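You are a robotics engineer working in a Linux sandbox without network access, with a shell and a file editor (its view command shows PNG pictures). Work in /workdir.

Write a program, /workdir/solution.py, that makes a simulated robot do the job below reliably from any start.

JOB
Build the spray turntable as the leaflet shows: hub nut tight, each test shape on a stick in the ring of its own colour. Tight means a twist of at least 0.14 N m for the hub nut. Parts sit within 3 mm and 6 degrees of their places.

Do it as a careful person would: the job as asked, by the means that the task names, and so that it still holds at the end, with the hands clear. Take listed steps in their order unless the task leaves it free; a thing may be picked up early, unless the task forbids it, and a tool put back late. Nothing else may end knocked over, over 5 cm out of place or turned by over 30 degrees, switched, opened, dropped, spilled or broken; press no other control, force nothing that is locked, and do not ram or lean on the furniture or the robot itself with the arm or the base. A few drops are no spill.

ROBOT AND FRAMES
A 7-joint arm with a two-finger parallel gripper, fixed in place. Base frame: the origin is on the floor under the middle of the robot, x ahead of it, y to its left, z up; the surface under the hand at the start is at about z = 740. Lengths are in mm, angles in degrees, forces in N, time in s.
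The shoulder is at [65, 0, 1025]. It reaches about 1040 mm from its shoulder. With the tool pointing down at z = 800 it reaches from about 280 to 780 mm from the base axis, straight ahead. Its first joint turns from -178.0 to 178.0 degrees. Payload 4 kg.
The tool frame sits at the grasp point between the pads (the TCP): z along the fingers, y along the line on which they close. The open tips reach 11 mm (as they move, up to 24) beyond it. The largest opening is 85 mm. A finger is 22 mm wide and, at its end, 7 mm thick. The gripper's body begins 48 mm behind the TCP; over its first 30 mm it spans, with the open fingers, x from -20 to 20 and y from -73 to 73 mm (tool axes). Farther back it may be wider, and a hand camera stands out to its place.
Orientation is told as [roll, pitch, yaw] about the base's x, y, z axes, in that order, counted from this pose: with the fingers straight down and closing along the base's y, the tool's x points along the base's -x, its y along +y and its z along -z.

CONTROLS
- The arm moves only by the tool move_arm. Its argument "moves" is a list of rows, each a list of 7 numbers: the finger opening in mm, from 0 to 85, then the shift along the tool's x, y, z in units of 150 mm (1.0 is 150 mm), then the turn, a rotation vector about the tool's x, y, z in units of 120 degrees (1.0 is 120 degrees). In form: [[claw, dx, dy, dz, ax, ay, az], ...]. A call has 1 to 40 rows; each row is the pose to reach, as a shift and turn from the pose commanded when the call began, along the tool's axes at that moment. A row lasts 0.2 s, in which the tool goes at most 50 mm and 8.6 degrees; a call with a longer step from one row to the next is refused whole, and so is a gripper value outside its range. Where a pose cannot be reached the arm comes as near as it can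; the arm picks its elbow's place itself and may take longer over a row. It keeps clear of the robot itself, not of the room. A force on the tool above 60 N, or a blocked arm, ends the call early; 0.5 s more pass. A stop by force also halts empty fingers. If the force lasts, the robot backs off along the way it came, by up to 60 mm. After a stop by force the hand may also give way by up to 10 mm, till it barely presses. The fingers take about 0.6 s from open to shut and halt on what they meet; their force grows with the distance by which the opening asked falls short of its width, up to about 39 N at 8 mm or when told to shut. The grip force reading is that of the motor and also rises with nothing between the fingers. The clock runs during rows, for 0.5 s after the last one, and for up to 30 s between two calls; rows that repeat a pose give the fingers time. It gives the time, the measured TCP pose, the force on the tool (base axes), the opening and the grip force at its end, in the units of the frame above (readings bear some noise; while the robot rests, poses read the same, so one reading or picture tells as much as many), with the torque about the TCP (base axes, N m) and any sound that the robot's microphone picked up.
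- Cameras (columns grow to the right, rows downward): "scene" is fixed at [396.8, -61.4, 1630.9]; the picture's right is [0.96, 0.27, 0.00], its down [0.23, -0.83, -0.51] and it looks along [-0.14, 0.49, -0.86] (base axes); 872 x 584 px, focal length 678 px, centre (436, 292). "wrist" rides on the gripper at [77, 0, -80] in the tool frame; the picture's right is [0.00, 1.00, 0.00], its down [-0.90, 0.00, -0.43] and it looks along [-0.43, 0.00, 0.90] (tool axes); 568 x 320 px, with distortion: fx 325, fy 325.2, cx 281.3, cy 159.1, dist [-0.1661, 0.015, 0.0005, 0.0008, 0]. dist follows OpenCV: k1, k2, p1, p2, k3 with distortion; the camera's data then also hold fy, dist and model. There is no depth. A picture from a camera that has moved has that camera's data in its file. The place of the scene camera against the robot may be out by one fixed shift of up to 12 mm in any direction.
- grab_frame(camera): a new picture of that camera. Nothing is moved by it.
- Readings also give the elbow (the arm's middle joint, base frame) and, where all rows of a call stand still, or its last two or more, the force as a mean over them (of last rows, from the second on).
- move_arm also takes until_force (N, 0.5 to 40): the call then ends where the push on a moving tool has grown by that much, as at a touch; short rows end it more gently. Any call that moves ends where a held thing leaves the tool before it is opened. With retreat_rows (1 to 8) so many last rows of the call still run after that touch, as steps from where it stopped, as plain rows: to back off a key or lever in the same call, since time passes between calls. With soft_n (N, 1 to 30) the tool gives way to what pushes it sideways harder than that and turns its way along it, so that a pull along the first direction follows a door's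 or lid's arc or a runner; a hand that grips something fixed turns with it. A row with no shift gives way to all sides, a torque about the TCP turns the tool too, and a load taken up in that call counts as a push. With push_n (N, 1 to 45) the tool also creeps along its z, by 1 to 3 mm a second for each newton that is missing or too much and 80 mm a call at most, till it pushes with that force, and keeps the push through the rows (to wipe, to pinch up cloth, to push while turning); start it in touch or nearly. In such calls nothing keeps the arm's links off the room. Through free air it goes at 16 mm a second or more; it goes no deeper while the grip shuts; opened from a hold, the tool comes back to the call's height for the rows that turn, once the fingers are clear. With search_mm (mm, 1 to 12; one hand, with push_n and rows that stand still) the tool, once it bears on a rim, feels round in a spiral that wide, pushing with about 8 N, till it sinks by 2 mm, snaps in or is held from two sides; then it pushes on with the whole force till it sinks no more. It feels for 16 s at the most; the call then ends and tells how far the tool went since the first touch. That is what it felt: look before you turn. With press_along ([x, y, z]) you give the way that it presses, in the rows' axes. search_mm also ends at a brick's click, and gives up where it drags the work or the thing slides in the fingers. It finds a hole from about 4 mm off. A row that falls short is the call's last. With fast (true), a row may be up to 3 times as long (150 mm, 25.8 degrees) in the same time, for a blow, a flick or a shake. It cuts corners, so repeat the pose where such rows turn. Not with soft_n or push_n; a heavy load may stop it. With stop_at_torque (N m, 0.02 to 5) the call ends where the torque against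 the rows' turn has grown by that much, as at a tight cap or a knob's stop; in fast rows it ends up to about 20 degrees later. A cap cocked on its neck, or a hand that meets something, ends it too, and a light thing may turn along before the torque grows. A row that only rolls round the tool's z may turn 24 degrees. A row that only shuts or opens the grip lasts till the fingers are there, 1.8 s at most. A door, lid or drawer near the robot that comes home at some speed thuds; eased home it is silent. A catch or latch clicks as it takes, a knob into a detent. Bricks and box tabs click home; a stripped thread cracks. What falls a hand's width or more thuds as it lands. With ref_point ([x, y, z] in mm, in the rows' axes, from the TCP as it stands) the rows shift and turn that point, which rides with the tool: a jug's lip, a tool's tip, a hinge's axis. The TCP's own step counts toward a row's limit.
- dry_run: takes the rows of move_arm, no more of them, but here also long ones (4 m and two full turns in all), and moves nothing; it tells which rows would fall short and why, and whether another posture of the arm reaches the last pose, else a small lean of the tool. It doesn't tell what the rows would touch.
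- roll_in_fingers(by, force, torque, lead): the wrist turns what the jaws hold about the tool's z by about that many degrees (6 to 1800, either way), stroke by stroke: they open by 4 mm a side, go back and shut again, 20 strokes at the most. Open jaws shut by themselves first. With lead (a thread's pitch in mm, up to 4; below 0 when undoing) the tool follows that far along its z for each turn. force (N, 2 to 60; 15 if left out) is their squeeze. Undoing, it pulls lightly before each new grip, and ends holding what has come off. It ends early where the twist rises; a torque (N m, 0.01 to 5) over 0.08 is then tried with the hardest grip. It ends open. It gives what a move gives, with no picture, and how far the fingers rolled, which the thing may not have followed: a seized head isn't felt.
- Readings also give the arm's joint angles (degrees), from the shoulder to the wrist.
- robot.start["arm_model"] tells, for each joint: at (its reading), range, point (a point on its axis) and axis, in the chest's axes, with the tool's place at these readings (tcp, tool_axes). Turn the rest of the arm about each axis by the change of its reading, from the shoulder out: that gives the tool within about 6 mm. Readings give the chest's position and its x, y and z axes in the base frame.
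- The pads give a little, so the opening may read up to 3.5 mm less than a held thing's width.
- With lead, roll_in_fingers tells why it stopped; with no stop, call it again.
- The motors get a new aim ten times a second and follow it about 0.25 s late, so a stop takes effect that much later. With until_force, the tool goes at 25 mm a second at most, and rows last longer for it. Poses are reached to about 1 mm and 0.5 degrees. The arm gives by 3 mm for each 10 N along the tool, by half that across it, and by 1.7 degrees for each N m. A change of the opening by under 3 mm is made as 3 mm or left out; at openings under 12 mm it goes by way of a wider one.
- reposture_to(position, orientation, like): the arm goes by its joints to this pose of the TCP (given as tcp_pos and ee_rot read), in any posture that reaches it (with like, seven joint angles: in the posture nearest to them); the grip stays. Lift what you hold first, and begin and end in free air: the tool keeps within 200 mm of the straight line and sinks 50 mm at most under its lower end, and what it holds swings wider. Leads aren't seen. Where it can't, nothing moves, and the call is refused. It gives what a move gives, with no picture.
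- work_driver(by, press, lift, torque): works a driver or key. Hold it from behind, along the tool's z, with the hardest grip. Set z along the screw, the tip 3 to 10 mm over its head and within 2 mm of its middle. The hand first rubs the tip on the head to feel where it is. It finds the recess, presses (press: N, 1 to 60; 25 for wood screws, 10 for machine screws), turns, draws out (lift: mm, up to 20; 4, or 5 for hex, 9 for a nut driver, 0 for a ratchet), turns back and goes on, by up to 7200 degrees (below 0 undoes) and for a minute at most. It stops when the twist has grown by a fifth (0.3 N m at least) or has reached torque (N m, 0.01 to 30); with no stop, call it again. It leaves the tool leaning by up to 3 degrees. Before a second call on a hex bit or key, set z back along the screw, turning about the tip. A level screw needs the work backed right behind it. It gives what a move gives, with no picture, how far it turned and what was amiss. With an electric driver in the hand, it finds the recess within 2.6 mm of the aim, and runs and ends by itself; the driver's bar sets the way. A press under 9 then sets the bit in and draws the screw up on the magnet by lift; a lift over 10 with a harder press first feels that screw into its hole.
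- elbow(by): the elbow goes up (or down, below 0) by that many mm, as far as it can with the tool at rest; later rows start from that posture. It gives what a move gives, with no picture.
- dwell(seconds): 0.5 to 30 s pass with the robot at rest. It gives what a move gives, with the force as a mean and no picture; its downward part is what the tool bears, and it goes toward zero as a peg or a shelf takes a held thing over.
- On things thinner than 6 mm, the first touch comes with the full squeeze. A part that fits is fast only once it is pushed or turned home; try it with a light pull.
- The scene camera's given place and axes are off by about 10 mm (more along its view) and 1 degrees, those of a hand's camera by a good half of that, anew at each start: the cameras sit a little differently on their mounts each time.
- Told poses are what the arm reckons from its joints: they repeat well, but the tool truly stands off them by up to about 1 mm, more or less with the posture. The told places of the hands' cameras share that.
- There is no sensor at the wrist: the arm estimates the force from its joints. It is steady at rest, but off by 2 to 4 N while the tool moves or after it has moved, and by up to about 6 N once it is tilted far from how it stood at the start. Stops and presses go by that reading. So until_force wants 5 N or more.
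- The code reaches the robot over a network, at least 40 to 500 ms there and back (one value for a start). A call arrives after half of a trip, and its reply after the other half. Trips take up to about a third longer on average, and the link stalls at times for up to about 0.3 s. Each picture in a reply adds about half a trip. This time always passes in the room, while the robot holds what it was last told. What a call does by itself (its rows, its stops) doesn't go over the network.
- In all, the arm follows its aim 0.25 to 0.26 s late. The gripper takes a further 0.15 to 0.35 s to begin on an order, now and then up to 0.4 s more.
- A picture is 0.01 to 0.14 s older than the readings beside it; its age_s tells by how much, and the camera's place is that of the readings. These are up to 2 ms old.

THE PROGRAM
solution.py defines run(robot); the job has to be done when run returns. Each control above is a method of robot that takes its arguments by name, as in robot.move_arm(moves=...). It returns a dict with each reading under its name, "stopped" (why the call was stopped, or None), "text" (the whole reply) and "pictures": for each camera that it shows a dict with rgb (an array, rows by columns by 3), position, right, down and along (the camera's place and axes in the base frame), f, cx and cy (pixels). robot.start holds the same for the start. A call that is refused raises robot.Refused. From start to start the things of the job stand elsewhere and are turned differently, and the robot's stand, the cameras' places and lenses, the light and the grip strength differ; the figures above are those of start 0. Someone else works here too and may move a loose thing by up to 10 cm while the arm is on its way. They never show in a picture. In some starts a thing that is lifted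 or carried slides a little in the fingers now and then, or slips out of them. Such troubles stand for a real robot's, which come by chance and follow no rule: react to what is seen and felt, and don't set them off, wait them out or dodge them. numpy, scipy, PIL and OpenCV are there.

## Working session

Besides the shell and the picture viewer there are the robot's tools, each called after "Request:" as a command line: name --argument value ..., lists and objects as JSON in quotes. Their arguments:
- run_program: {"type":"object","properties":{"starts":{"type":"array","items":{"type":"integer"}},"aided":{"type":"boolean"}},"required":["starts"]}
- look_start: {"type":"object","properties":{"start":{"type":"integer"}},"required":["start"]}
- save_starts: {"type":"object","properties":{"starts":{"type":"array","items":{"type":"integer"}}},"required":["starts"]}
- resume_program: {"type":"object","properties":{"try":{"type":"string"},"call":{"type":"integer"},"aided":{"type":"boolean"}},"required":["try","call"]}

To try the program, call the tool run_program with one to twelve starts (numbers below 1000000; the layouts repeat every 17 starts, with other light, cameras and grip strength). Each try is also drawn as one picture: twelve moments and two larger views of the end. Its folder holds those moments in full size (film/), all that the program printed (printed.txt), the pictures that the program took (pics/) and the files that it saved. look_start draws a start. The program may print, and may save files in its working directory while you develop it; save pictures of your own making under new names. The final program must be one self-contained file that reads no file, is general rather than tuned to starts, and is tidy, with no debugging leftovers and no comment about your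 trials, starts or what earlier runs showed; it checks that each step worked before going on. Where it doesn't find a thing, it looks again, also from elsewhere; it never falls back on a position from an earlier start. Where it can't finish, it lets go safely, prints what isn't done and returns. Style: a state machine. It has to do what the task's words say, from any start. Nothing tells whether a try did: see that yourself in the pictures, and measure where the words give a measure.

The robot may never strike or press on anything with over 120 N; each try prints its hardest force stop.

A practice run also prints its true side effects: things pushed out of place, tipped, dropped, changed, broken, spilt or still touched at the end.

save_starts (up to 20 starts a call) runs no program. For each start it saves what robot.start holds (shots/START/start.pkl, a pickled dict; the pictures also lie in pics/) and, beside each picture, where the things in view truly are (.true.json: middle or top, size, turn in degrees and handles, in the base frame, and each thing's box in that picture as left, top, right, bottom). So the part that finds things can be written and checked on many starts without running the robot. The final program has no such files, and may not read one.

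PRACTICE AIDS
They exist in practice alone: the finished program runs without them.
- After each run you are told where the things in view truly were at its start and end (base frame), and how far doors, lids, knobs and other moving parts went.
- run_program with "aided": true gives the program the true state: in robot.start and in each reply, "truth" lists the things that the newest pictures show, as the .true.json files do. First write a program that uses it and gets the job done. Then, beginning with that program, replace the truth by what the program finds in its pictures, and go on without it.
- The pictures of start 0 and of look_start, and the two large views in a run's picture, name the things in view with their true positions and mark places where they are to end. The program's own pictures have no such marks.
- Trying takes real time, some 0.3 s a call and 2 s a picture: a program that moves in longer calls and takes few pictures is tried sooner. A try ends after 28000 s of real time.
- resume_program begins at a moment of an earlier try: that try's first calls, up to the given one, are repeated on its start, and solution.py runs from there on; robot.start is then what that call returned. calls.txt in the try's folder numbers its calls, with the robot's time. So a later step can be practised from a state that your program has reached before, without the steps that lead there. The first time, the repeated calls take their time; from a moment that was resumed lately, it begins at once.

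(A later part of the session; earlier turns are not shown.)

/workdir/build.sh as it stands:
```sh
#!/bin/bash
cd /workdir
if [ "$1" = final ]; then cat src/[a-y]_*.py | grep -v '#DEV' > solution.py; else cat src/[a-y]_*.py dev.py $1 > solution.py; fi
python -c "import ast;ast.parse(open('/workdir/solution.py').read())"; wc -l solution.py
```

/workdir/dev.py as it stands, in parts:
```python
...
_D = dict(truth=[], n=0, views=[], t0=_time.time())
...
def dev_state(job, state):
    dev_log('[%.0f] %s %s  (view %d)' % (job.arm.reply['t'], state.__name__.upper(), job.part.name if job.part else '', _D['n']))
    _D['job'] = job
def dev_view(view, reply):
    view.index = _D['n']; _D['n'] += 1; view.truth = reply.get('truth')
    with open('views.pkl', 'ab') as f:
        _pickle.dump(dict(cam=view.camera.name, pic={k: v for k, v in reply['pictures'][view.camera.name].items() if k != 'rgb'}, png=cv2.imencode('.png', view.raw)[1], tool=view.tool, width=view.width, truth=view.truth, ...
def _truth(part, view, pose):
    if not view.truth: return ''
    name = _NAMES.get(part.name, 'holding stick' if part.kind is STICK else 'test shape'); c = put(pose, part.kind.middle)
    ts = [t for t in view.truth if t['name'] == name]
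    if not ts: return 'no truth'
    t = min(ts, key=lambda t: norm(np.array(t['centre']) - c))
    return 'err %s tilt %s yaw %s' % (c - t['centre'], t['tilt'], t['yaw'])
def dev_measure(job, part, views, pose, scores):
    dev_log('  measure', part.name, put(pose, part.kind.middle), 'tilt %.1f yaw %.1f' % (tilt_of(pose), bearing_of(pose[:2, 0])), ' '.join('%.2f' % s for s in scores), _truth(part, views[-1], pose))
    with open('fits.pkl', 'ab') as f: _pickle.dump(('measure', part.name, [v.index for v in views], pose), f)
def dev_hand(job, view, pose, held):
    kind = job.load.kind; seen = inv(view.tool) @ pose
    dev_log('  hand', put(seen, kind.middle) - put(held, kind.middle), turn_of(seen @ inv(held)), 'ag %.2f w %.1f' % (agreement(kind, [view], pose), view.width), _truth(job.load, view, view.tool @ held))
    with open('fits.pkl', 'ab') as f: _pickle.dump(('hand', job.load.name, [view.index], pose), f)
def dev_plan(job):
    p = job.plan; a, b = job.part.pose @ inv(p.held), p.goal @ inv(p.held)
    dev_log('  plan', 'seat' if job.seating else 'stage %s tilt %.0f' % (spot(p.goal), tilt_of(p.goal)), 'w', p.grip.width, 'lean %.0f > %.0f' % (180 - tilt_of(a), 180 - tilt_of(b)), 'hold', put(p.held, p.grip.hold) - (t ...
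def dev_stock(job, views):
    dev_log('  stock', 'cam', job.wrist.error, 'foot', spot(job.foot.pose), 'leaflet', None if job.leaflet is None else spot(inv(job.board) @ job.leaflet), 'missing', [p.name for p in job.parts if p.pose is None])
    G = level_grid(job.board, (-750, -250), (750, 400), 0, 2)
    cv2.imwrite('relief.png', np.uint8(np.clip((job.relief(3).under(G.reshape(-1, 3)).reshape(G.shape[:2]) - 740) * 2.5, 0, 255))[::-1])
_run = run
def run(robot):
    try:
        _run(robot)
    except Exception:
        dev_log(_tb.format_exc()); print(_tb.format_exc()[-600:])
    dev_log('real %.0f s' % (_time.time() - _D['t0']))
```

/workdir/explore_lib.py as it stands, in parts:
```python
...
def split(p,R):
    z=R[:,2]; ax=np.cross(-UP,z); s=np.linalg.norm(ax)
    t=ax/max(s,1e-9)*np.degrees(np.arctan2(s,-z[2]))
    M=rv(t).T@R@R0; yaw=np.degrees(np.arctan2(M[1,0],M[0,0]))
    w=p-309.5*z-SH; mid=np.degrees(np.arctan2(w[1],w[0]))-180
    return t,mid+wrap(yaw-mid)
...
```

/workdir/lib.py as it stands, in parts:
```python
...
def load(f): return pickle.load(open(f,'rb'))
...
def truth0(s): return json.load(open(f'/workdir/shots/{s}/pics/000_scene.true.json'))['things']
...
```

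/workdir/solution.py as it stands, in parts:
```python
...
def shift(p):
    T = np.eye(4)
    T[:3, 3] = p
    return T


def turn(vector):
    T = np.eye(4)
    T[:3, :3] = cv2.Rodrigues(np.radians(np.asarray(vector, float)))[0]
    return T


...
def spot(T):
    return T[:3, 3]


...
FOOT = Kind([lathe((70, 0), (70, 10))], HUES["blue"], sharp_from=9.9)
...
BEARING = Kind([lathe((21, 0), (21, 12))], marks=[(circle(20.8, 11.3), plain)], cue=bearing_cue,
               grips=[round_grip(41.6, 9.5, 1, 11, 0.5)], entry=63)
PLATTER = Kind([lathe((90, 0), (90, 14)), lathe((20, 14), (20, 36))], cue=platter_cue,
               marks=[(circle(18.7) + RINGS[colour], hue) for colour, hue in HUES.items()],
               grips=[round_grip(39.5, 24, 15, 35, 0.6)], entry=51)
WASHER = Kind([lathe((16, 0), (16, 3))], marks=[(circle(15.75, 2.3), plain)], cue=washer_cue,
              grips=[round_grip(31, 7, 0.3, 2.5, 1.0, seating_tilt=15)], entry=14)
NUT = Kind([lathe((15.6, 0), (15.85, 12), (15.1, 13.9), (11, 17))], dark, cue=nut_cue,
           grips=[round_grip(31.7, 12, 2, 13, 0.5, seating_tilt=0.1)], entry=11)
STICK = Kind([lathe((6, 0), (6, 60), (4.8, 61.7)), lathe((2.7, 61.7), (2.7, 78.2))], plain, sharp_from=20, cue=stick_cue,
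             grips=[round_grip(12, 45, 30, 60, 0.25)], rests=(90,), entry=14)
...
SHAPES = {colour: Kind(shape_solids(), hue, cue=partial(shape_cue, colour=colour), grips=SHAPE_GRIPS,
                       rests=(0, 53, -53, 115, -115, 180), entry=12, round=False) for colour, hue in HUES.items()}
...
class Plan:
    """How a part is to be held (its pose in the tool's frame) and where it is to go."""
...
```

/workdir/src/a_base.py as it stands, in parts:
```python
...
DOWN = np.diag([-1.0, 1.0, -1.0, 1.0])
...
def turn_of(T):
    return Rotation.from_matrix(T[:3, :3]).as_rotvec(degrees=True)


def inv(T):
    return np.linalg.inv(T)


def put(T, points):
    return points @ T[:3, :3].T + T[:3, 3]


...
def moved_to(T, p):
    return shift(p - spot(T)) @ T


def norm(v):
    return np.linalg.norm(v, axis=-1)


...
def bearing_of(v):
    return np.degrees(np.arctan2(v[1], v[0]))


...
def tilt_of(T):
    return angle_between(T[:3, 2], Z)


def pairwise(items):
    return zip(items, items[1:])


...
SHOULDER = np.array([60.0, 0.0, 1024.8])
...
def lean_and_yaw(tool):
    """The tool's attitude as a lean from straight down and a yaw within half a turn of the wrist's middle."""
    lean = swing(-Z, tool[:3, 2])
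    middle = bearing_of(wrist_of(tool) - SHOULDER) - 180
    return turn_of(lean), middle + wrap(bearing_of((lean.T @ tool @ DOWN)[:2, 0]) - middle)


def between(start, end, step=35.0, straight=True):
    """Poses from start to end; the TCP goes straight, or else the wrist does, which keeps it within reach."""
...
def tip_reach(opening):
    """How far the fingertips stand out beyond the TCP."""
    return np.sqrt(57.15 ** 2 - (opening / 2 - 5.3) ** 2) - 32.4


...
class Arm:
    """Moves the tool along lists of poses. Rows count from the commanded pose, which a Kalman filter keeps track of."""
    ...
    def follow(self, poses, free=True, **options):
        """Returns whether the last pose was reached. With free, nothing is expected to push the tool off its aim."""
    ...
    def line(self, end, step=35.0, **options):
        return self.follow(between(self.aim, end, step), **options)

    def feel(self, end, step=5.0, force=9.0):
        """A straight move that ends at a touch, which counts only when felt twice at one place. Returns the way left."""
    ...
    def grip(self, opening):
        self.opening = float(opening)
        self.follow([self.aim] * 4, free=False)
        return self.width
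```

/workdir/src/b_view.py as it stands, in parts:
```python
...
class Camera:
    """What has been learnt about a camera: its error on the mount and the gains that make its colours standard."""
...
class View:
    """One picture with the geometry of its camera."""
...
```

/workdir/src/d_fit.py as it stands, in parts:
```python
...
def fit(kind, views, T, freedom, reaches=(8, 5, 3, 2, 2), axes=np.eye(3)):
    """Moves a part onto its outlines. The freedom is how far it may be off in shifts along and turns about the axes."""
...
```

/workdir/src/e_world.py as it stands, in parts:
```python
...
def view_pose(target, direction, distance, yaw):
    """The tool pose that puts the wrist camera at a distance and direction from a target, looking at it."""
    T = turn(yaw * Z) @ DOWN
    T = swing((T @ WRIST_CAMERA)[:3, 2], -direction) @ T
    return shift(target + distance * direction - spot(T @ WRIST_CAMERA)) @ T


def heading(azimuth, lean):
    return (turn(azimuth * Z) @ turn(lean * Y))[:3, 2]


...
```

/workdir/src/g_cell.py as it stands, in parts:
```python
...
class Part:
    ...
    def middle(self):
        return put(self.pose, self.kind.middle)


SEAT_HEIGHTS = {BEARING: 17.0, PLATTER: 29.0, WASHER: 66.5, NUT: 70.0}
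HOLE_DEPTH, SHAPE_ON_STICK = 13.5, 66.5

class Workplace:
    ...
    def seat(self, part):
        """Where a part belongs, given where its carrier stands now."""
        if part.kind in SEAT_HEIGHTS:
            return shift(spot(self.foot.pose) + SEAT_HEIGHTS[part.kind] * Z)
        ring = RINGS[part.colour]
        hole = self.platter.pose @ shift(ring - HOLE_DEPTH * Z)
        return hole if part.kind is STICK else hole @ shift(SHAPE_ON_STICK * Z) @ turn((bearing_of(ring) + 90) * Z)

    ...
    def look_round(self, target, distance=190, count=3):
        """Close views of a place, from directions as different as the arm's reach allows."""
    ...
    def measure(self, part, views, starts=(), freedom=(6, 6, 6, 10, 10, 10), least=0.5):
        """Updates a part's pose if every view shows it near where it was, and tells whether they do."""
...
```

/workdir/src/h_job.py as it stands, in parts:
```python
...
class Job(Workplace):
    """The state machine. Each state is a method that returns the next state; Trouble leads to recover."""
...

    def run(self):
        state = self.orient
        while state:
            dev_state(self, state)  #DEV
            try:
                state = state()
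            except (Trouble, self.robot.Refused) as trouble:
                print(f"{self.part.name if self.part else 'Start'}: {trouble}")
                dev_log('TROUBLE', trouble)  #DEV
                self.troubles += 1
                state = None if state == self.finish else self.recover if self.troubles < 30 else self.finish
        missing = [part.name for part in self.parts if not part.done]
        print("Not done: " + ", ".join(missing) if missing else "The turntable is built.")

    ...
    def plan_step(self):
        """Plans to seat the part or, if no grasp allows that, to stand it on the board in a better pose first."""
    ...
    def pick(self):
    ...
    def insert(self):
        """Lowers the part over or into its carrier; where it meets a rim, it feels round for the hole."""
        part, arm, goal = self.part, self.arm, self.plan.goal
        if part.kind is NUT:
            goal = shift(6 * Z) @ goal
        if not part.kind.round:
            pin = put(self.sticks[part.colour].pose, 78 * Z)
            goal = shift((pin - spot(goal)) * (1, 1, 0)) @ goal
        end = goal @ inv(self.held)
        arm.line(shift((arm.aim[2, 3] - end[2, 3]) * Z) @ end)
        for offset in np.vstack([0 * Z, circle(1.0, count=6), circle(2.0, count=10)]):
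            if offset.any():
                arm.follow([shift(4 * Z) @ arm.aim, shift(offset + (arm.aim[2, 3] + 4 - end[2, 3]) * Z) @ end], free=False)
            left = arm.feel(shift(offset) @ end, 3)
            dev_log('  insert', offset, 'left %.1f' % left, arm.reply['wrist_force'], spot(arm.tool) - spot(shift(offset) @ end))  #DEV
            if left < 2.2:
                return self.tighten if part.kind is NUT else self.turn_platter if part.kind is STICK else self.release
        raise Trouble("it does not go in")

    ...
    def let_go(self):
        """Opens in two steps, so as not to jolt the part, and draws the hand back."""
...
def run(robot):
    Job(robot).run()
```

Request:
resume_program --try "020_start0" --call 52 --aided true

```text
start 0: the program ran to its end; ended at 184 s after 26 calls; force stops 0; side effects: none; picture: runs/022_start0/film.png
truly, at the start (base frame, mm): thrust bearing middle [72.0, 580.0, 752.0], turned 160.0 degrees; platter middle [20.0, 799.0, 764.0], turned -157.0 degrees; washer middle [-39.0, 576.0, 755.0], turned -45.0 degrees; holding stick middle [407.0, 425.0, 785.0], turned -45.0 degrees; test shape middle [521.0, 214.0, 763.0], turned -15.0 degrees; holding stick middle [446.0, 386.0, 785.0], turned -45.0 degrees; test shape middle [410.0, 225.0, 763.0], turned 50.0 degrees; holding stick middle [485.0, 347.0, 785.0], turned -45.0 degrees; test shape middle [438.0, 175.0, 763.0], turned -139.0 degrees; holding stick middle [524.0, 308.0, 785.0], turned -45.0 degrees; test shape middle [453.0, 467.0, 763.0], turned -67.0 degrees; hub nut middle [117.0, 655.0, 754.0], turned -51.0 degrees; turntable foot middle [218.0, 501.0, 786.0], turned -45.0 degrees; turntable board middle [211.0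, 494.0, 750.0], turned -45.0 degrees
truly, at the end (base frame, mm): thrust bearing middle [218.0, 501.0, 768.0], turned 142.0 degrees; platter middle [20.0, 799.0, 764.0], turned -157.0 degrees; washer middle [-39.0, 576.0, 755.0], turned -45.0 degrees; holding stick middle [407.0, 425.0, 785.0], turned -45.0 degrees; test shape middle [521.0, 214.0, 763.0], turned -15.0 degrees; holding stick middle [446.0, 386.0, 785.0], turned -45.0 degrees; test shape middle [410.0, 225.0, 763.0], turned 50.0 degrees; holding stick middle [485.0, 347.0, 785.0], turned -45.0 degrees; test shape middle [438.0, 175.0, 763.0], turned -139.0 degrees; holding stick middle [524.0, 308.0, 785.0], turned -45.0 degrees; test shape middle [453.0, 468.0, 763.0], turned -67.0 degrees; turntable foot middle [218.0, 501.0, 786.0], turned -45.0 degrees; turntable board middle [211.0, 494.0, 750.0], turned -45.0 degrees; turntable leaflet middle [534.0, 659.0, 873.0], turned -38.0 degrees
0 aim 775.3 tip 775.5 [1.0, -1.1, 0.5]
0 aim 772.8 tip 775.2 [0.7, -2.4, 4.0]
0 aim 770.3 tip 775.2 [0.3, -4.0, 9.3]
0 aim 767.8 tip 775.1 [0.1, -5.1, 12.9]
0 aim 765.3 tip 775.1 [-0.1, -6.2, 16.3]
0 aim 762.8 tip 775.0 [0.7, -7.3, 21.5]
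pressed [([218.0, 501.0, 768.0], 5, 142.0, [760.0, 776.0])] tip 775.0 [0.7, -7.3, 21.5] [0.07, 0.36, 0.04]
after [([218.0, 501.0, 768.0], 5, 142.0, [760.0, 776.0])] tip 857.2 [0.2, -1.3, -1.7] [0.28, 0.09, -0.16]
90 aim 775.4 tip 775.5 [0.5, -1.8, -0.3]
90 aim 772.9 tip 773.4 [0.1, -0.2, 2.7]
90 aim 770.4 tip 773.2 [0.0, -0.9, 6.6]
90 aim 767.9 tip 773.1 [-0.1, -2.1, 10.2]
90 aim 765.4 tip 773.0 [-0.2, -3.6, 15.3]
90 aim 762.9 tip 773.0 [-0.3, -4.5, 18.8]
pressed [([218.0, 501.0, 768.0], 5, 142.0, [760.0, 776.0])] tip 773.0 [-0.3, -4.5, 18.8] [-0.22, 0.02, -0.13]
after [([218.0, 501.0, 768.0], 5, 142.0, [760.0, 776.0])] tip 856.8 [0.7, -1.1, -2.2] [0.19, 0.2, -0.06]
```

```bash
cd /workdir && python - <<'E'
p='dev.py'; s=open(p).read()
s=s.replace('''    _D['job'] = job
''','''    _D['job'] = job
    if state.__name__ in ('choose', 'search', 'carry', 'insert'):
        with open('states.pkl', 'ab') as f: _pickle.dump((_D['calls'], state.__name__, dev_pack(job)), f)
_KINDS = dict(foot=FOOT, bearing=BEARING, platter=PLATTER, washer=WASHER, nut=NUT, stick=STICK, **SHAPES)
def dev_pack(job):
    import zlib
    idx = lambda p: None if p is None else job.parts.index(p)
    plain = {k: v for k, v in vars(job).items() if v is None or isinstance(v, (bool, int, float, np.ndarray))}
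    plain['clutter'] = None if job.clutter is None else np.int16(job.clutter)
    d = dict(plain=plain, parts=[{k: v for k, v in vars(p).items() if k != 'kind'} for p in job.parts + [job.foot]], part=idx(job.part), load=idx(job.load),
             cam=(job.wrist.error, job.wrist.gains), arm=(job.arm.aim, job.arm.doubt, job.arm.opening),
             plan=None if job.plan is None or job.part is None or not any(g is job.plan.grip for g in job.part.kind.grips) else ([g is job.plan.grip for g in job.part.kind.grips].index(True), job.plan.held, job.plan.goal))
    return zlib.compress(_pickle.dumps(d))
def dev_unpack(job, blob):
    import zlib
    d = _pickle.loads(zlib.decompress(blob)); vars(job).update(d['plain']); job.clutter = np.float64(job.clutter)
    for p, v in zip(job.parts + [job.foot], d['parts']): vars(p).update(v)
    job.part, job.load = (None if d[k] is None else job.parts[d[k]] for k in ('part', 'load'))
    job.wrist.error, job.wrist.gains = d['cam']
    if d['arm']: job.arm.aim, job.arm.doubt, job.arm.opening = d['arm']
    if d['plan']: job.plan = Plan(job.part.kind.grips[d['plan'][0]], *d['plan'][1:])
class _Counted:
    def __init__(s, robot): s._r = robot; s.start = robot.start; s.Refused = robot.Refused; _D['calls'] = 0
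    def __getattr__(s, name):
        def call(**k):
            r = getattr(s._r, name)(**k); _D['calls'] += 1
            return r
        return call
''')
s=s.replace("        _run(robot)\n","        _run(_Counted(robot))\n")
open(p,'w').write(s)
p='src/g_cell.py'; s=open(p).read()
s=s.replace('HOLE_DEPTH, SHAPE_ON_STICK = 13.5, 66.5','HOLE_DEPTH, SHAPE_ON_STICK = 11.3, 66.6'); open(p,'w').write(s)
p='src/h_job.py'; s=open(p).read()
s=s.replace('''    def run(self):
        state = self.orient
''','''    def run(self):
        state = self.orient
        state = dev_resume(self, state)  #DEV
'''); open(p,'w').write(s)
open('dev.py','a').write('''def dev_resume(job, state):
    if '_RESUME' not in globals(): return state
    dev_unpack(job, _RESUME[1]); return getattr(job, _RESUME[0])
''')
E
cat > rs.py <<'E'
"""rs.py RUN [CALL [extra.py]] : lists resumable states, or builds solution.py to resume at one"""
import sys,pickle,os,zlib
def stream(f):
    with open(f,'rb') as h:
        while True:
            try: yield pickle.load(h)
            except EOFError: return
S=list(stream(f'runs/{sys.argv[1]}/states.pkl'))
if len(sys.argv)==2:
    print(' '.join('%d:%s/%s'%(c,n[:3],pickle.loads(zlib.decompress(b))['part']) for c,n,b in S))
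else:
    c,n,b=[s for s in S if s[0]==int(sys.argv[2])][-1]
    open('/tmp/resume.py','w').write('\n_RESUME=%r\n'%((n,b),)+(open(sys.argv[3]).read() if len(sys.argv)>3 else ''))
    os.system('./build.sh /tmp/resume.py')
E
cat > /tmp/mk.py <<'E'
import sys; sys.path.insert(0,'/workdir')
from lib import *
exec(open('/workdir/dev.py').read().split('_run = run')[0])
class Fake:
    Refused=KeyError
    def __init__(s,st): s.start=load(f'shots/{st}/start.pkl')
job=Job(Fake(0)); R=stream('runs/020_start0/views.pkl'); job.wrist.error,job.wrist.gains=R[-1]['error'],R[-1]['gains']
P={p.name:p for p in job.parts+[job.foot]}
for what,name,ii,T in stream('runs/020_start0/fits.pkl'):
    if what=='measure' and max(ii)<144: P[name].pose=T; P[name].done=name!='yellow shape'
job.board=shift(spot(job.foot.pose))@turn(-45*Z)@shift(-10*Y); job.leaflet=job.board@shift((116,251,-6))@turn(7*Z); job.clutter=np.zeros((0,3)); job.nut_tight=True
import zlib; d=pickle.loads(zlib.decompress(dev_pack(job))); d['arm']=None
import os; os.makedirs('runs/020_start0',exist_ok=True); pickle.dump((1,'choose',zlib.compress(pickle.dumps(d))),open('runs/020_start0/states.pkl','wb'))
print(np.average(np.vstack([s for s in SHAPES['red'].solids])[:,0]))
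knots = [-34, -33, -30, -26, -20, -13, -8, -4, 0, 5, 12, 20, 26, 30, 33, 34]
w=PchipInterpolator(knots, [0, 4.1, 10.3, 13.5, 16.1, 17, 16.7, 16.3, 16.2, 16.4, 17, 16.1, 13.5, 10.2, 4, 0]); h=PchipInterpolator(knots, [0, 4.8, 10.6, 13, 15.9, 19.8, 22, 22.1, 20.7, 17.9, 14.2, 11.9, 9.9, 8, 2.5, 0])
x=np.linspace(-34,34,200); print('com x',np.average(x,weights=w(x)*h(x)))
E
python /tmp/mk.py; grep -E '^[0-9]+ 1(17|18|19)[0-9]\.' runs/020_start0/calls.txt
```

```text
0.41440356120318794
com x -1.9580586208549713
425 1170.8 s move_arm
426 1173.2 s move_arm
427 1175.4 s move_arm
428 1177.0 s move_arm
429 1178.4 s move_arm
430 1180.6 s move_arm
431 1182.9 s move_arm
432 1183.2 s grab_frame
433 1189.0 s move_arm
434 1189.3 s grab_frame
435 1192.7 s move_arm
436 1193.0 s grab_frame
437 1196.8 s move_arm
438 1197.1 s grab_frame
```

```bash
cd /workdir && cat > /tmp/e2.py <<'E'

def _exp(job):
    arm=job.arm; part=job.part=job.shapes['yellow']; stick=job.sticks['yellow']; arm.opening=arm.width
    def look(tag):
        views=job.look_round(part.middle()-15*Z,200,3)
        job.measure(job.platter,views,freedom=(3,3,1,1,1,8),least=0.3); job.measure(part,views,least=0.3); job.views=views
        stick.pose=job.seat(stick); job.measure(stick,views,freedom=(3,3,0.3,8,8,0),least=0.1)
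        T=inv(job.seat(part))@part.pose; S=inv(job.seat(stick)@turn(45*Z))@stick.pose
        print(tag,'| shape',put(T,part.kind.middle)-part.kind.middle,turn_of(T),'stick',spot(S)[:2],np.degrees(S[:2,2]),'yaw %.1f tilt %.1f'%(bearing_of(job.platter.pose[:2,0]),tilt_of(job.platter.pose)))
    def take():
        job.plan_step(); job.straighten=lambda:None; job.pick()
    look('start')
    for s,e,dz in [(8,0.5,0),('t',0,0),(5,0.5,0),('t',0,0),(8,1.5,0),('t',0,0),(10,0.5,0),('t',0,0),(8,0.5,-1),('t',0,0),(0,1.5,0)]:
        take(); seat=job.seat(part); end=seat@inv(job.held); up=shift(1.2*Z); nose=seat[:3,0]
        if s=='t':
            far=shift(-11*nose)@end@inv(inv(job.held))@turn(-10*Y)@inv(job.held)
            arm.follow(between(arm.aim,far,2),free=False)
        else:
            way=[arm.aim,up@end,up@shift(s*nose)@end,up@shift(e*nose)@end,shift(e*nose+dz*Z)@end]
            arm.follow([T for leg in pairwise(way) for T in between(*leg,1.5)],free=False)
        f=arm.reply['wrist_force']; job.let_go(); job.robot.dwell(seconds=10); look('%s %s %s %s'%(s,e,dz,f))
Job.choose=_exp
E
python rs.py 020_start0 1 /tmp/e2.py
```

```text
1450 solution.py
```

Request:
resume_program --try "020_start0" --call 437 --aided true

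```text
start 0: the program ran to its end; ended at 1263 s after 36 calls; force stops 0; side effects: none; picture: runs/023_start0/film.png
truly, at the start (base frame, mm): thrust bearing middle [72.0, 580.0, 752.0], turned 160.0 degrees; platter middle [20.0, 799.0, 764.0], turned -157.0 degrees; washer middle [-39.0, 576.0, 755.0], turned -45.0 degrees; holding stick middle [407.0, 425.0, 785.0], turned -45.0 degrees; test shape middle [521.0, 214.0, 763.0], turned -15.0 degrees; holding stick middle [446.0, 386.0, 785.0], turned -45.0 degrees; test shape middle [410.0, 225.0, 763.0], turned 50.0 degrees; holding stick middle [485.0, 347.0, 785.0], turned -45.0 degrees; test shape middle [438.0, 175.0, 763.0], turned -139.0 degrees; holding stick middle [524.0, 308.0, 785.0], turned -45.0 degrees; test shape middle [453.0, 467.0, 763.0], turned -67.0 degrees; hub nut middle [117.0, 655.0, 754.0], turned -51.0 degrees; turntable foot middle [218.0, 501.0, 786.0], turned -45.0 degrees; turntable board middle [211.0, 494.0, 750.0], turned -45.0 degrees
truly, at the end (base frame, mm): platter middle [218.0, 501.0, 793.0], turned -45.0 degrees; holding stick middle [279.0, 501.0, 820.0], turned -18.0 degrees; test shape middle [154.0, 501.0, 860.0], turned -90.0 degrees; holding stick middle [217.0, 563.0, 817.0], turned -15.0 degrees; test shape middle [206.0, 441.0, 862.0], turned 1.0 degrees; holding stick middle [155.0, 501.0, 815.0], turned -13.0 degrees; test shape middle [278.0, 501.0, 864.0], turned 91.0 degrees; holding stick middle [213.0, 440.0, 817.0], turned -1.0 degrees; test shape middle [215.0, 563.0, 862.0], turned -179.0 degrees; hub nut middle [218.0, 501.0, 824.0], turned -65.0 degrees; pad box middle [-58.0, 939.0, 754.0], turned 43.0 degrees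; polish tin middle [-122.0, 989.0, 753.0], turned -45.0 degrees; brown carton right bottom flap middle [-385.0, 923.0, 744.0], turned to -0.0 degrees (shut 90.0, open 0.0); brown carton right wall middle [-327.0, 981.0, 744.0], turned to 2.0 degrees (shut 90.0, open 0.0); brown carton back bottom flap middle [-409.0, 942.0, 751.0], turned to 0.0 degrees (shut 90.0, open 0.0); brown carton back wall middle [-348.0, 1003.0, 751.0], turned to 178.0 degrees (shut 90.0, open 0.0)
truly, parts that move: brown carton right top flap turns from 90 (shut) to 0 (open) degrees: -0 at the start, -0 to -0 on the way, -0 at the end; brown carton right bottom flap turns from 90 (shut) to 0 (open) degrees: -0 at the start, -0 to -0 on the way, -0 at the end; brown carton right wall turns from 90 (shut) to 0 (open) degrees: 2 at the start, 2 to 2 on the way, 2 at the end; brown carton back bottom flap turns from 90 (shut) to 0 (open) degrees: 0 at the start, 0 to 0 on the way, 0 at the end; brown carton back wall turns from 90 (shut) to 0 (open) degrees: 178 at the start, 178 to 178 on the way, 178 at the end
yellow shape: 85.1 is not a number from 0 to 85
yellow shape: the arm was stopped on its way
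^^
  File "solution.py", line 1353, in run
    Job(robot).run()
    ~~~~~~~~~~~~~~^^
  File "solution.py", line 1062, in run
    state = state()
  File "solution.py", line 1440, in _exp
    look('start')
    ~~~~^^^^^^^^^
  File "solution.py", line 1433, in look
    views=job.look_round(part.middle()-15*Z,200,3)
                         ~~~~~~~~~~~^^
  File "solution.py", line 922, in middle
    return put(self.pose, self.kind.middle)
  File "solution.py", line 54, in put
    return points @ T[:3, :3].T + T[:3, 3]
                    ~^^^^^^^^
TypeError: 'NoneType' object is not subscriptable
```

```bash
cd /workdir && cut -c1-700 runs/023_start0/log.txt | head -12; grep -c STOP runs/020_start*/log.txt
```

```text
[1197] _EXP   (view 0)
TROUBLE 85.1 is not a number from 0 to 85
[1197] RECOVER yellow shape  (view 0)
[1200] SEARCH yellow shape  (view 0)
  STOP None .09, 0.14]
width: 85.1
grasp_force: 0.0
joint angles: [109.7, 56.6, -28.4, 27.1, 48.6, 92.7, -75.0]
elbow: [-52.1, 331.2, 1259.2]
out of reach, approached as far as the arm can: row 8 (row 8: the arm would meet the robot's body; short by 15.0 mm and 0.0 degrees)
joints allow a turn about the tool's z of: [10.0, -250.0]
chest position: [0.2, -0.1, 1024.8]
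runs/020_start0/log.txt:0
runs/020_start3/log.txt:0
```

```bash
cd /workdir && sed -n 13,22p runs/023_start0/log.txt | cut -c1-400; python - <<'E'
import sys; sys.path.insert(0,'/workdir')
from lib import *
st=load('shots/0/start.pkl'); print(st['arm_model']); print(st['text'][:1500])
E
ls runs/023_start0; sed -n 435,445p runs/023_start0/calls.txt
```

```text
chest axes: [[1.0, 0.0, 0.0], [0.0, 1.0, 0.0], [0.0, 0.0, 1.0]] to [-139.   695.5 1030.6] (array([ 18., -18.,   0.]), np.float64(-135.0))
TROUBLE the arm was stopped on its way
[1229] RECOVER yellow shape  (view 7)
[1232] SEARCH yellow shape  (view 7)
  stock cam [ 1.6 -4.  -0.1 -0.4  0.5 -0.1] foot [218.1 501.1 745.9] leaflet [116. 251.  -6.] missing ['yellow shape']
[1262] _EXP yellow shape  (view 15)
Traceback (most recent call last):
  File "solution.py", line 1420, in run
    _run(_Counted(robot))
    ~~~~^^^^^^^^^^^^^^^^^
{'at': [94.38, 18.89, -3.24, 92.71, 1.15, 68.38, 82.15], 'range': [[-175.0, 175.0], [-126.0, 126.0], [-175.0, 175.0], [2.0, 145.0], [-175.0, 175.0], [-117.0, 117.0], [-175.0, 175.0]], 'point': [[60.0, 0.0, -128.4], [65.4, 0.4, 0.0], [66.5, 68.8, 199.1], [55.0, 135.9, 398.2], [22.2, 327.1, 321.7], [8.5, 424.6, 282.8], [8.4, 424.8, 115.3]], 'axis': [[0.0, 0.0, 1.0], [-0.9971, -0.0764, 0.0], [0.0247, -0.3228, -0.9462], [-0.9914, -0.1296, 0.0183], [0.1272, -0.9213, 0.3676], [-0.9906, -0.1369, -0.0005], [-0.0003, -0.001, 1.0]], 'slides': [False, False, False, False, False, False, False], 'tcp': [8.4, 424.9, -26.7], 'tool_axes': [[-1.0, -0.0004, -0.0003], [-0.0004, 1.0, 0.001], [0.0003, 0.001, -1.0]]}
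t: 0.0
tcp_pos: [8.2, 424.9, 998.1]
ee_rot: [0.1, 0.0, 0.0]
wrist_force: [0.0, 0.0, 0.0]
torque: [0.0, 0.0, 0.0]
width: 85.1
grasp_force: 0.0
joint angles: [94.4, 18.9, -3.2, 92.7, 1.2, 68.4, 82.2]
elbow: [55.0, 136.0, 1423.0]
chest position: [0.2, -0.1, 1024.8]
chest axes: [[1.0, 0.0, 0.0], [0.0, 1.0, 0.0], [0.0, 0.0, 1.0]]
calls.txt
film
film.png
log.txt
pics
printed.txt
relief.png
solution.py
states.pkl
views.pkl
435 1192.7 s move_arm
436 1193.0 s grab_frame
437 1196.8 s move_arm
438 1198.9 s move_arm
439 1200.2 s move_arm
440 1204.6 s move_arm
441 1204.9 s grab_frame
442 1207.9 s move_arm
443 1208.3 s grab_frame
444 1211.3 s move_arm
445 1211.6 s grab_frame
```

```bash
cd /workdir && sed -i 's/arm.opening=arm.width/arm.opening=85/' /tmp/e2.py && python rs.py 020_start0 1 /tmp/e2.py; python - <<'E'
import sys; sys.path.insert(0,'/workdir')
from lib import *
for s in range(17):
    T=[t for t in truth0(s) if t['name'] in('platter','washer','hub nut','thrust bearing')]
    print(s,[(t['name'][:4],int(bearing_of(np.array(t['centre'])-SHOULDER)),int(norm((np.array(t['centre'])-SHOULDER)[:2]))) for t in T if bearing_of(np.array(t['centre'])-SHOULDER)>97],end=' ')
E
```

```text
1450 solution.py
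0 [('wash', 99, 584)] 1 [('wash', 104, 668), ('hub ', 98, 590)] 2 [] 3 [] 4 [] 5 [('hub ', 106, 724)] 6 [] 7 [('hub ', 98, 663)] 8 [('wash', 104, 668), ('hub ', 108, 606)] 9 [('hub ', 104, 659)] 10 [] 11 [] 12 [] 13 [] 14 [('hub ', 103, 673)] 15 [] 16 [('wash', 102, 626)] 
```

Request:
resume_program --try "020_start0" --call 437 --aided true

```text
start 0: the program ran to its end; ended at 1735 s after 204 calls; force stops 0; side effects: none; picture: runs/024_start0/film.png
truly, at the start (base frame, mm): thrust bearing middle [72.0, 580.0, 752.0], turned 160.0 degrees; platter middle [20.0, 799.0, 764.0], turned -157.0 degrees; washer middle [-39.0, 576.0, 755.0], turned -45.0 degrees; holding stick middle [407.0, 425.0, 785.0], turned -45.0 degrees; test shape middle [521.0, 214.0, 763.0], turned -15.0 degrees; holding stick middle [446.0, 386.0, 785.0], turned -45.0 degrees; test shape middle [410.0, 225.0, 763.0], turned 50.0 degrees; holding stick middle [485.0, 347.0, 785.0], turned -45.0 degrees; test shape middle [438.0, 175.0, 763.0], turned -139.0 degrees; holding stick middle [524.0, 308.0, 785.0], turned -45.0 degrees; test shape middle [453.0, 467.0, 763.0], turned -67.0 degrees; hub nut middle [117.0, 655.0, 754.0], turned -51.0 degrees; turntable foot middle [218.0, 501.0, 786.0], turned -45.0 degrees; turntable board middle [211.0, 494.0, 750.0], turned -45.0 degrees
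truly, at the end (base frame, mm): platter middle [218.0, 501.0, 793.0], turned -41.0 degrees; washer middle [218.0, 500.0, 814.0], turned 117.0 degrees; holding stick middle [279.0, 505.0, 820.0], turned -14.0 degrees; test shape middle [153.0, 496.0, 860.0], turned -86.0 degrees; holding stick middle [213.0, 562.0, 818.0], turned -11.0 degrees; test shape middle [208.0, 436.0, 861.0], turned 4.0 degrees; holding stick middle [155.0, 496.0, 815.0], turned -10.0 degrees; test shape middle [277.0, 504.0, 864.0], turned 94.0 degrees; holding stick middle [217.0, 438.0, 817.0], turned 4.0 degrees; test shape middle [211.0, 562.0, 862.0], turned -175.0 degrees; hub nut middle [218.0, 501.0, 824.0], turned -65.0 degrees; turntable board middle [211.0, 494.0, 750.0], turned -45.0 degrees; turntable leaflet middle [534.0, 659.0, 873.0], turned -38.0 degrees
start | shape [-9.6  3.1  0.4] [ -4.1 -11.6   1.1] stick [0. 0.] [-0. -0.] yaw -44.9 tilt 2.3
8 0.5 0 [0.7, -1.3, -0.6] | shape [-2.3  0.4  0.7] [-0.1 -1.6 -0.3] stick [0. 0.] [-0.  0.] yaw -44.8 tilt 2.4
t 0 0 [0.8, -2.1, 0.0] | shape [-14.2   0.1   0.2] [  0.  -14.8   0.4] stick [0. 0.] [-0.  0.] yaw -45.0 tilt 2.5
5 0.5 0 [1.2, -0.7, 1.1] | shape [-6.2  2.2  1.3] [-3.4  2.6 -1.5] stick [0. 0.] [0. 0.] yaw -45.0 tilt 2.4
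t 0 0 [-0.3, -1.6, 0.2] | shape [-14.1   0.3   0.5] [ -0.9 -14.6   0.9] stick [0. 0.] [-0. -0.] yaw -45.1 tilt 2.4
8 1.5 0 [0.6, -0.6, 1.6] | shape [-0.3  0.4  0.5] [ 0.5 -0.2 -1.9] stick [ 0. -0.] [-0.  0.] yaw -43.7 tilt 2.4
t 0 0 [0.5, -1.9, 0.6] | shape [-14.2   0.4   0. ] [  0.3 -15.1   0.5] stick [0. 0.] [-0. -0.] yaw -43.7 tilt 2.4
10 0.5 0 [1.2, -1.5, 0.4] | shape [-2.1  0.4  0.7] [-0.9 -3.9 -2. ] stick [0. 0.] [0. 0.] yaw -41.9 tilt 2.5
t 0 0 [1.6, -1.3, 0.4] | shape [-14.2   0.4   0. ] [ -0.5 -15.    0.7] stick [ 0. -0.] [-0. -0.] yaw -42.1 tilt 2.4
8 0.5 -1 [0.6, -1.9, 3.2] | shape [-2.  -0.1  0.7] [ 0.5 -1.3 -1.3] stick [ 0. -0.] [0. 0.] yaw -40.9 tilt 2.5
t 0 0 [0.4, -0.7, 0.6] | shape [-13.8   0.4   0. ] [ -0.7 -14.4  -0.2] stick [ 0. -0.] [-0. -0.] yaw -40.9 tilt 2.4
0 1.5 0 [-1.6, -0.9, 1.6] | shape [ 1.8 -0.   0.1] [ 0.2  0.2 -0. ] stick [0. 0.] [-0.  0.] yaw -41.1 tilt 2.6
Not done: yellow shape
```

```bash
cd /workdir && grep -E 'measure (yellow|stick)' runs/024_start0/log.txt | cut -c11-150 | awk 'NF' | grep -v -E '([0-9]\.[0-9]{2} ){4}' | sed 's/for the yellow ring//'
```

```text
yellow shape [205.9 441.9 861.4] tilt 14.4 yaw 1.7 0.79 0.90 0.91 err [-0.1  0.9 -0.6] tilt 14 yaw 1.0
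stick  [213.2 440.1 816.9] tilt 8.9 yaw -45.1 0.00 0.88 0.75 err [ 0.2  0.1 -0.1] tilt 9 yaw -1.0
yellow shape [213.  439.3 861.6] tilt 4.0 yaw -0.1 0.77 0.73 0.96 err [-0.   0.3 -0.4] tilt 4 yaw 0.0
stick  [216.2 438.2 816.6] tilt 3.9 yaw -44.9 0.00 0.00 0.60 err [ 0.2 -0.8 -0.4] tilt 4 yaw 0.0
yellow shape [200.9 439.2 860.5] tilt 17.3 yaw 0.4 0.89 0.68 0.93 err [-0.1  0.2 -0.5] tilt 17 yaw 0.0
stick  [211.9 437.3 816.4] tilt 11.1 yaw -45.5 0.00 0.00 0.54 err [ 0.9 -1.7 -0.6] tilt 12 yaw 0.0
yellow shape [209.1 441.2 862.4] tilt 3.1 yaw -1.5 0.57 0.56 0.35 err [5.1 1.2 1.4] tilt 15 yaw 0.0
stick  [213.1 438.2 816.8] tilt 9.4 yaw -45.3 0.00 0.00 0.55 err [ 1.1 -0.8 -0.2] tilt 10 yaw 0.0
yellow shape [201.1 439.3 860.6] tilt 17.0 yaw 0.9 0.84 0.71 0.93 err [ 0.1  0.3 -0.4] tilt 17 yaw 1.0
stick  [212.2 437.  816.2] tilt 10.4 yaw -45.5 0.00 0.00 0.54 err [ 1.2 -2.  -0.8] tilt 12 yaw 0.0
yellow shape [216.4 439.2 861.6] tilt 2.7 yaw -0.6 0.77 0.71 0.97 err [ 0.4  0.2 -0.4] tilt 3 yaw 0.0
stick  [218.4 438.6 816.7] tilt 2.5 yaw -43.7 0.00 0.00 0.64 err [ 0.4 -0.4 -0.3] tilt 3 yaw 0.0
yellow shape [202.5 439.  860.7] tilt 17.5 yaw 1.7 0.88 0.67 0.95 err [ 0.5 -0.  -0.3] tilt 17 yaw 2.0
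stick  [213.6 437.1 816.7] tilt 11.5 yaw -44.1 0.00 0.00 0.55 err [ 0.6 -1.9 -0.3] tilt 12 yaw 1.0
yellow shape [216.3 438.9 861.5] tilt 6.3 yaw 1.1 0.76 0.72 0.96 err [ 0.3  0.9 -0.5] tilt 6 yaw 1.0
stick  [219.5 438.7 816.3] tilt 3.3 yaw -41.9 0.00 0.00 0.70 err [ 0.5 -0.3 -0.7] tilt 3 yaw 1.0
yellow shape [204.3 438.3 860.2] tilt 17.4 yaw 3.6 0.89 0.71 0.96 err [ 0.3  0.3 -0.8] tilt 17 yaw 4.0
stick  [215.3 437.1 816.3] tilt 11.9 yaw -42.5 0.00 0.00 0.65 err [ 1.3 -0.9 -0.7] tilt 12 yaw 3.0
yellow shape [217.7 438.3 861.5] tilt 3.9 yaw 2.8 0.78 0.70 0.96 err [ 0.7  0.3 -0.5] tilt 4 yaw 3.0
stick  [220.5 438.8 816.4] tilt 4.3 yaw -40.9 0.00 0.00 0.80 err [ 0.5  0.8 -0.6] tilt 4 yaw 4.0
yellow shape [206.  437.9 860.3] tilt 16.7 yaw 3.8 0.92 0.72 0.95 err [-0.  -0.1 -0.7] tilt 17 yaw 4.0
stick  [216.8 437.1 816.2] tilt 11.4 yaw -41.3 0.00 0.00 0.65 err [ 0.8 -0.9 -0.8] tilt 12 yaw 4.0
yellow shape [217.4 437.  857.9] tilt 5.8 yaw 5.0 0.36 0.54 0.17 err [ 9.4  1.  -3.1] tilt 15 yaw 4.0
stick  [217.1 437.7 816.6] tilt 10.8 yaw -41.5 0.00 0.00 0.65 err [ 0.1 -0.3 -0.4] tilt 10 yaw 4.0
```

```bash
cd /workdir && cat > /tmp/e1.py <<'E'

def run(robot):
    arm=Arm(robot); F=np.array([218.1,501.1,746.0]); cam=Camera('wrist',np.array([1.6,-4,-0.1,-0.4,0.5,-0.1]))
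    arm.opening=29.6; z0=arm.tool[2,3]
    arm.line(moved_to(turn(-90*Z)@arm.aim,np.r_[F[:2],z0]))
    left=arm.feel(shift(-77*Z)@arm.aim,3); print('left',left,arm.reply['wrist_force'],lean_and_yaw(arm.aim))
    arm.grip(44); arm.grip(54); arm.line(shift(80*Z)@arm.aim); arm.grip(85); views=[]
    for az in (0,120,240):
        p=view_pose(F+20*Z,heading(72+az,20),190,-108); arm.line(shift(max(0,900-p[2,3])*Z)@p)
        r=robot.grab_frame(camera='wrist'); views.append(View(cam,r['pictures']['wrist'],arm.tool,arm.width))
    T=fit(BEARING,views,shift(F+16*Z),(3,3,3,8,8,0)); print(spot(T),tilt_of(T),bearing_of(T[:2,2]),[(t['centre'],t['tilt']) for t in r['truth'] if 'bearing' in t['name']])
    arm.grip(0)
    for az in range(0,360,45):
        R=turn(((az+90)%180-180-45*(az%180==90)*0)*Z)@DOWN; R=turn((az%180-180)*Z)@DOWN
        p=F+35*heading(az,90)
        arm.line(shift(p+135*Z)@R); arm.line(shift(p+(20+tip_reach(0))*Z)@R)
        left=arm.feel(shift(p+(5+tip_reach(0))*Z)@R,1.5,9); print(az,'%.1f'%(arm.tool[2,3]-tip_reach(0)-746),end='; ')
        arm.line(shift(p+135*Z)@R)
E
./build.sh /tmp/e1.py
```

```text
1444 solution.py
```

Request:
resume_program --try "020_start0" --call 45 --aided true

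```text
start 0: the program ran to its end; ended at 237 s after 54 calls; force stops 0; side effects: none; picture: runs/025_start0/film.png
truly, at the start (base frame, mm): thrust bearing middle [72.0, 580.0, 752.0], turned 160.0 degrees; platter middle [20.0, 799.0, 764.0], turned -157.0 degrees; washer middle [-39.0, 576.0, 755.0], turned -45.0 degrees; holding stick middle [407.0, 425.0, 785.0], turned -45.0 degrees; test shape middle [521.0, 214.0, 763.0], turned -15.0 degrees; holding stick middle [446.0, 386.0, 785.0], turned -45.0 degrees; test shape middle [410.0, 225.0, 763.0], turned 50.0 degrees; holding stick middle [485.0, 347.0, 785.0], turned -45.0 degrees; test shape middle [438.0, 175.0, 763.0], turned -139.0 degrees; holding stick middle [524.0, 308.0, 785.0], turned -45.0 degrees; test shape middle [453.0, 467.0, 763.0], turned -67.0 degrees; hub nut middle [117.0, 655.0, 754.0], turned -51.0 degrees; turntable foot middle [218.0, 501.0, 786.0], turned -45.0 degrees; turntable board middle [211.0, 494.0, 750.0], turned -45.0 degrees
truly, at the end (base frame, mm): thrust bearing middle [218.0, 501.0, 768.0], turned 53.0 degrees; platter middle [20.0, 799.0, 764.0], turned -157.0 degrees; washer middle [-39.0, 576.0, 755.0], turned -45.0 degrees; holding stick middle [407.0, 425.0, 785.0], turned -45.0 degrees; test shape middle [521.0, 214.0, 763.0], turned -15.0 degrees; holding stick middle [446.0, 386.0, 785.0], turned -45.0 degrees; test shape middle [410.0, 225.0, 763.0], turned 50.0 degrees; holding stick middle [485.0, 347.0, 785.0], turned -45.0 degrees; test shape middle [438.0, 175.0, 763.0], turned -139.0 degrees; holding stick middle [524.0, 308.0, 785.0], turned -45.0 degrees; test shape middle [453.0, 467.0, 763.0], turned -67.0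 degrees; hub nut middle [117.0, 655.0, 754.0], turned -51.0 degrees; turntable foot middle [218.0, 501.0, 786.0], turned -45.0 degrees; turntable board middle [211.0, 494.0, 750.0], turned -45.0 degrees; turntable leaflet middle [534.0, 659.0, 873.0], turned -38.0 degrees
left 0.0 [0.5, -2.3, 5.2] (array([0.2, 0.5, 0. ]), np.float64(-195.1004363351928))
[218.6 501.5 762.1] 4.468982532116444 170.94348556599525 [([218.0, 501.0, 768.0], 5)]
0 17.7; 45 17.2; 90 15.2; 135 14.0; 180 13.7; 225 14.4; 270 16.1; 315 17.3;
```

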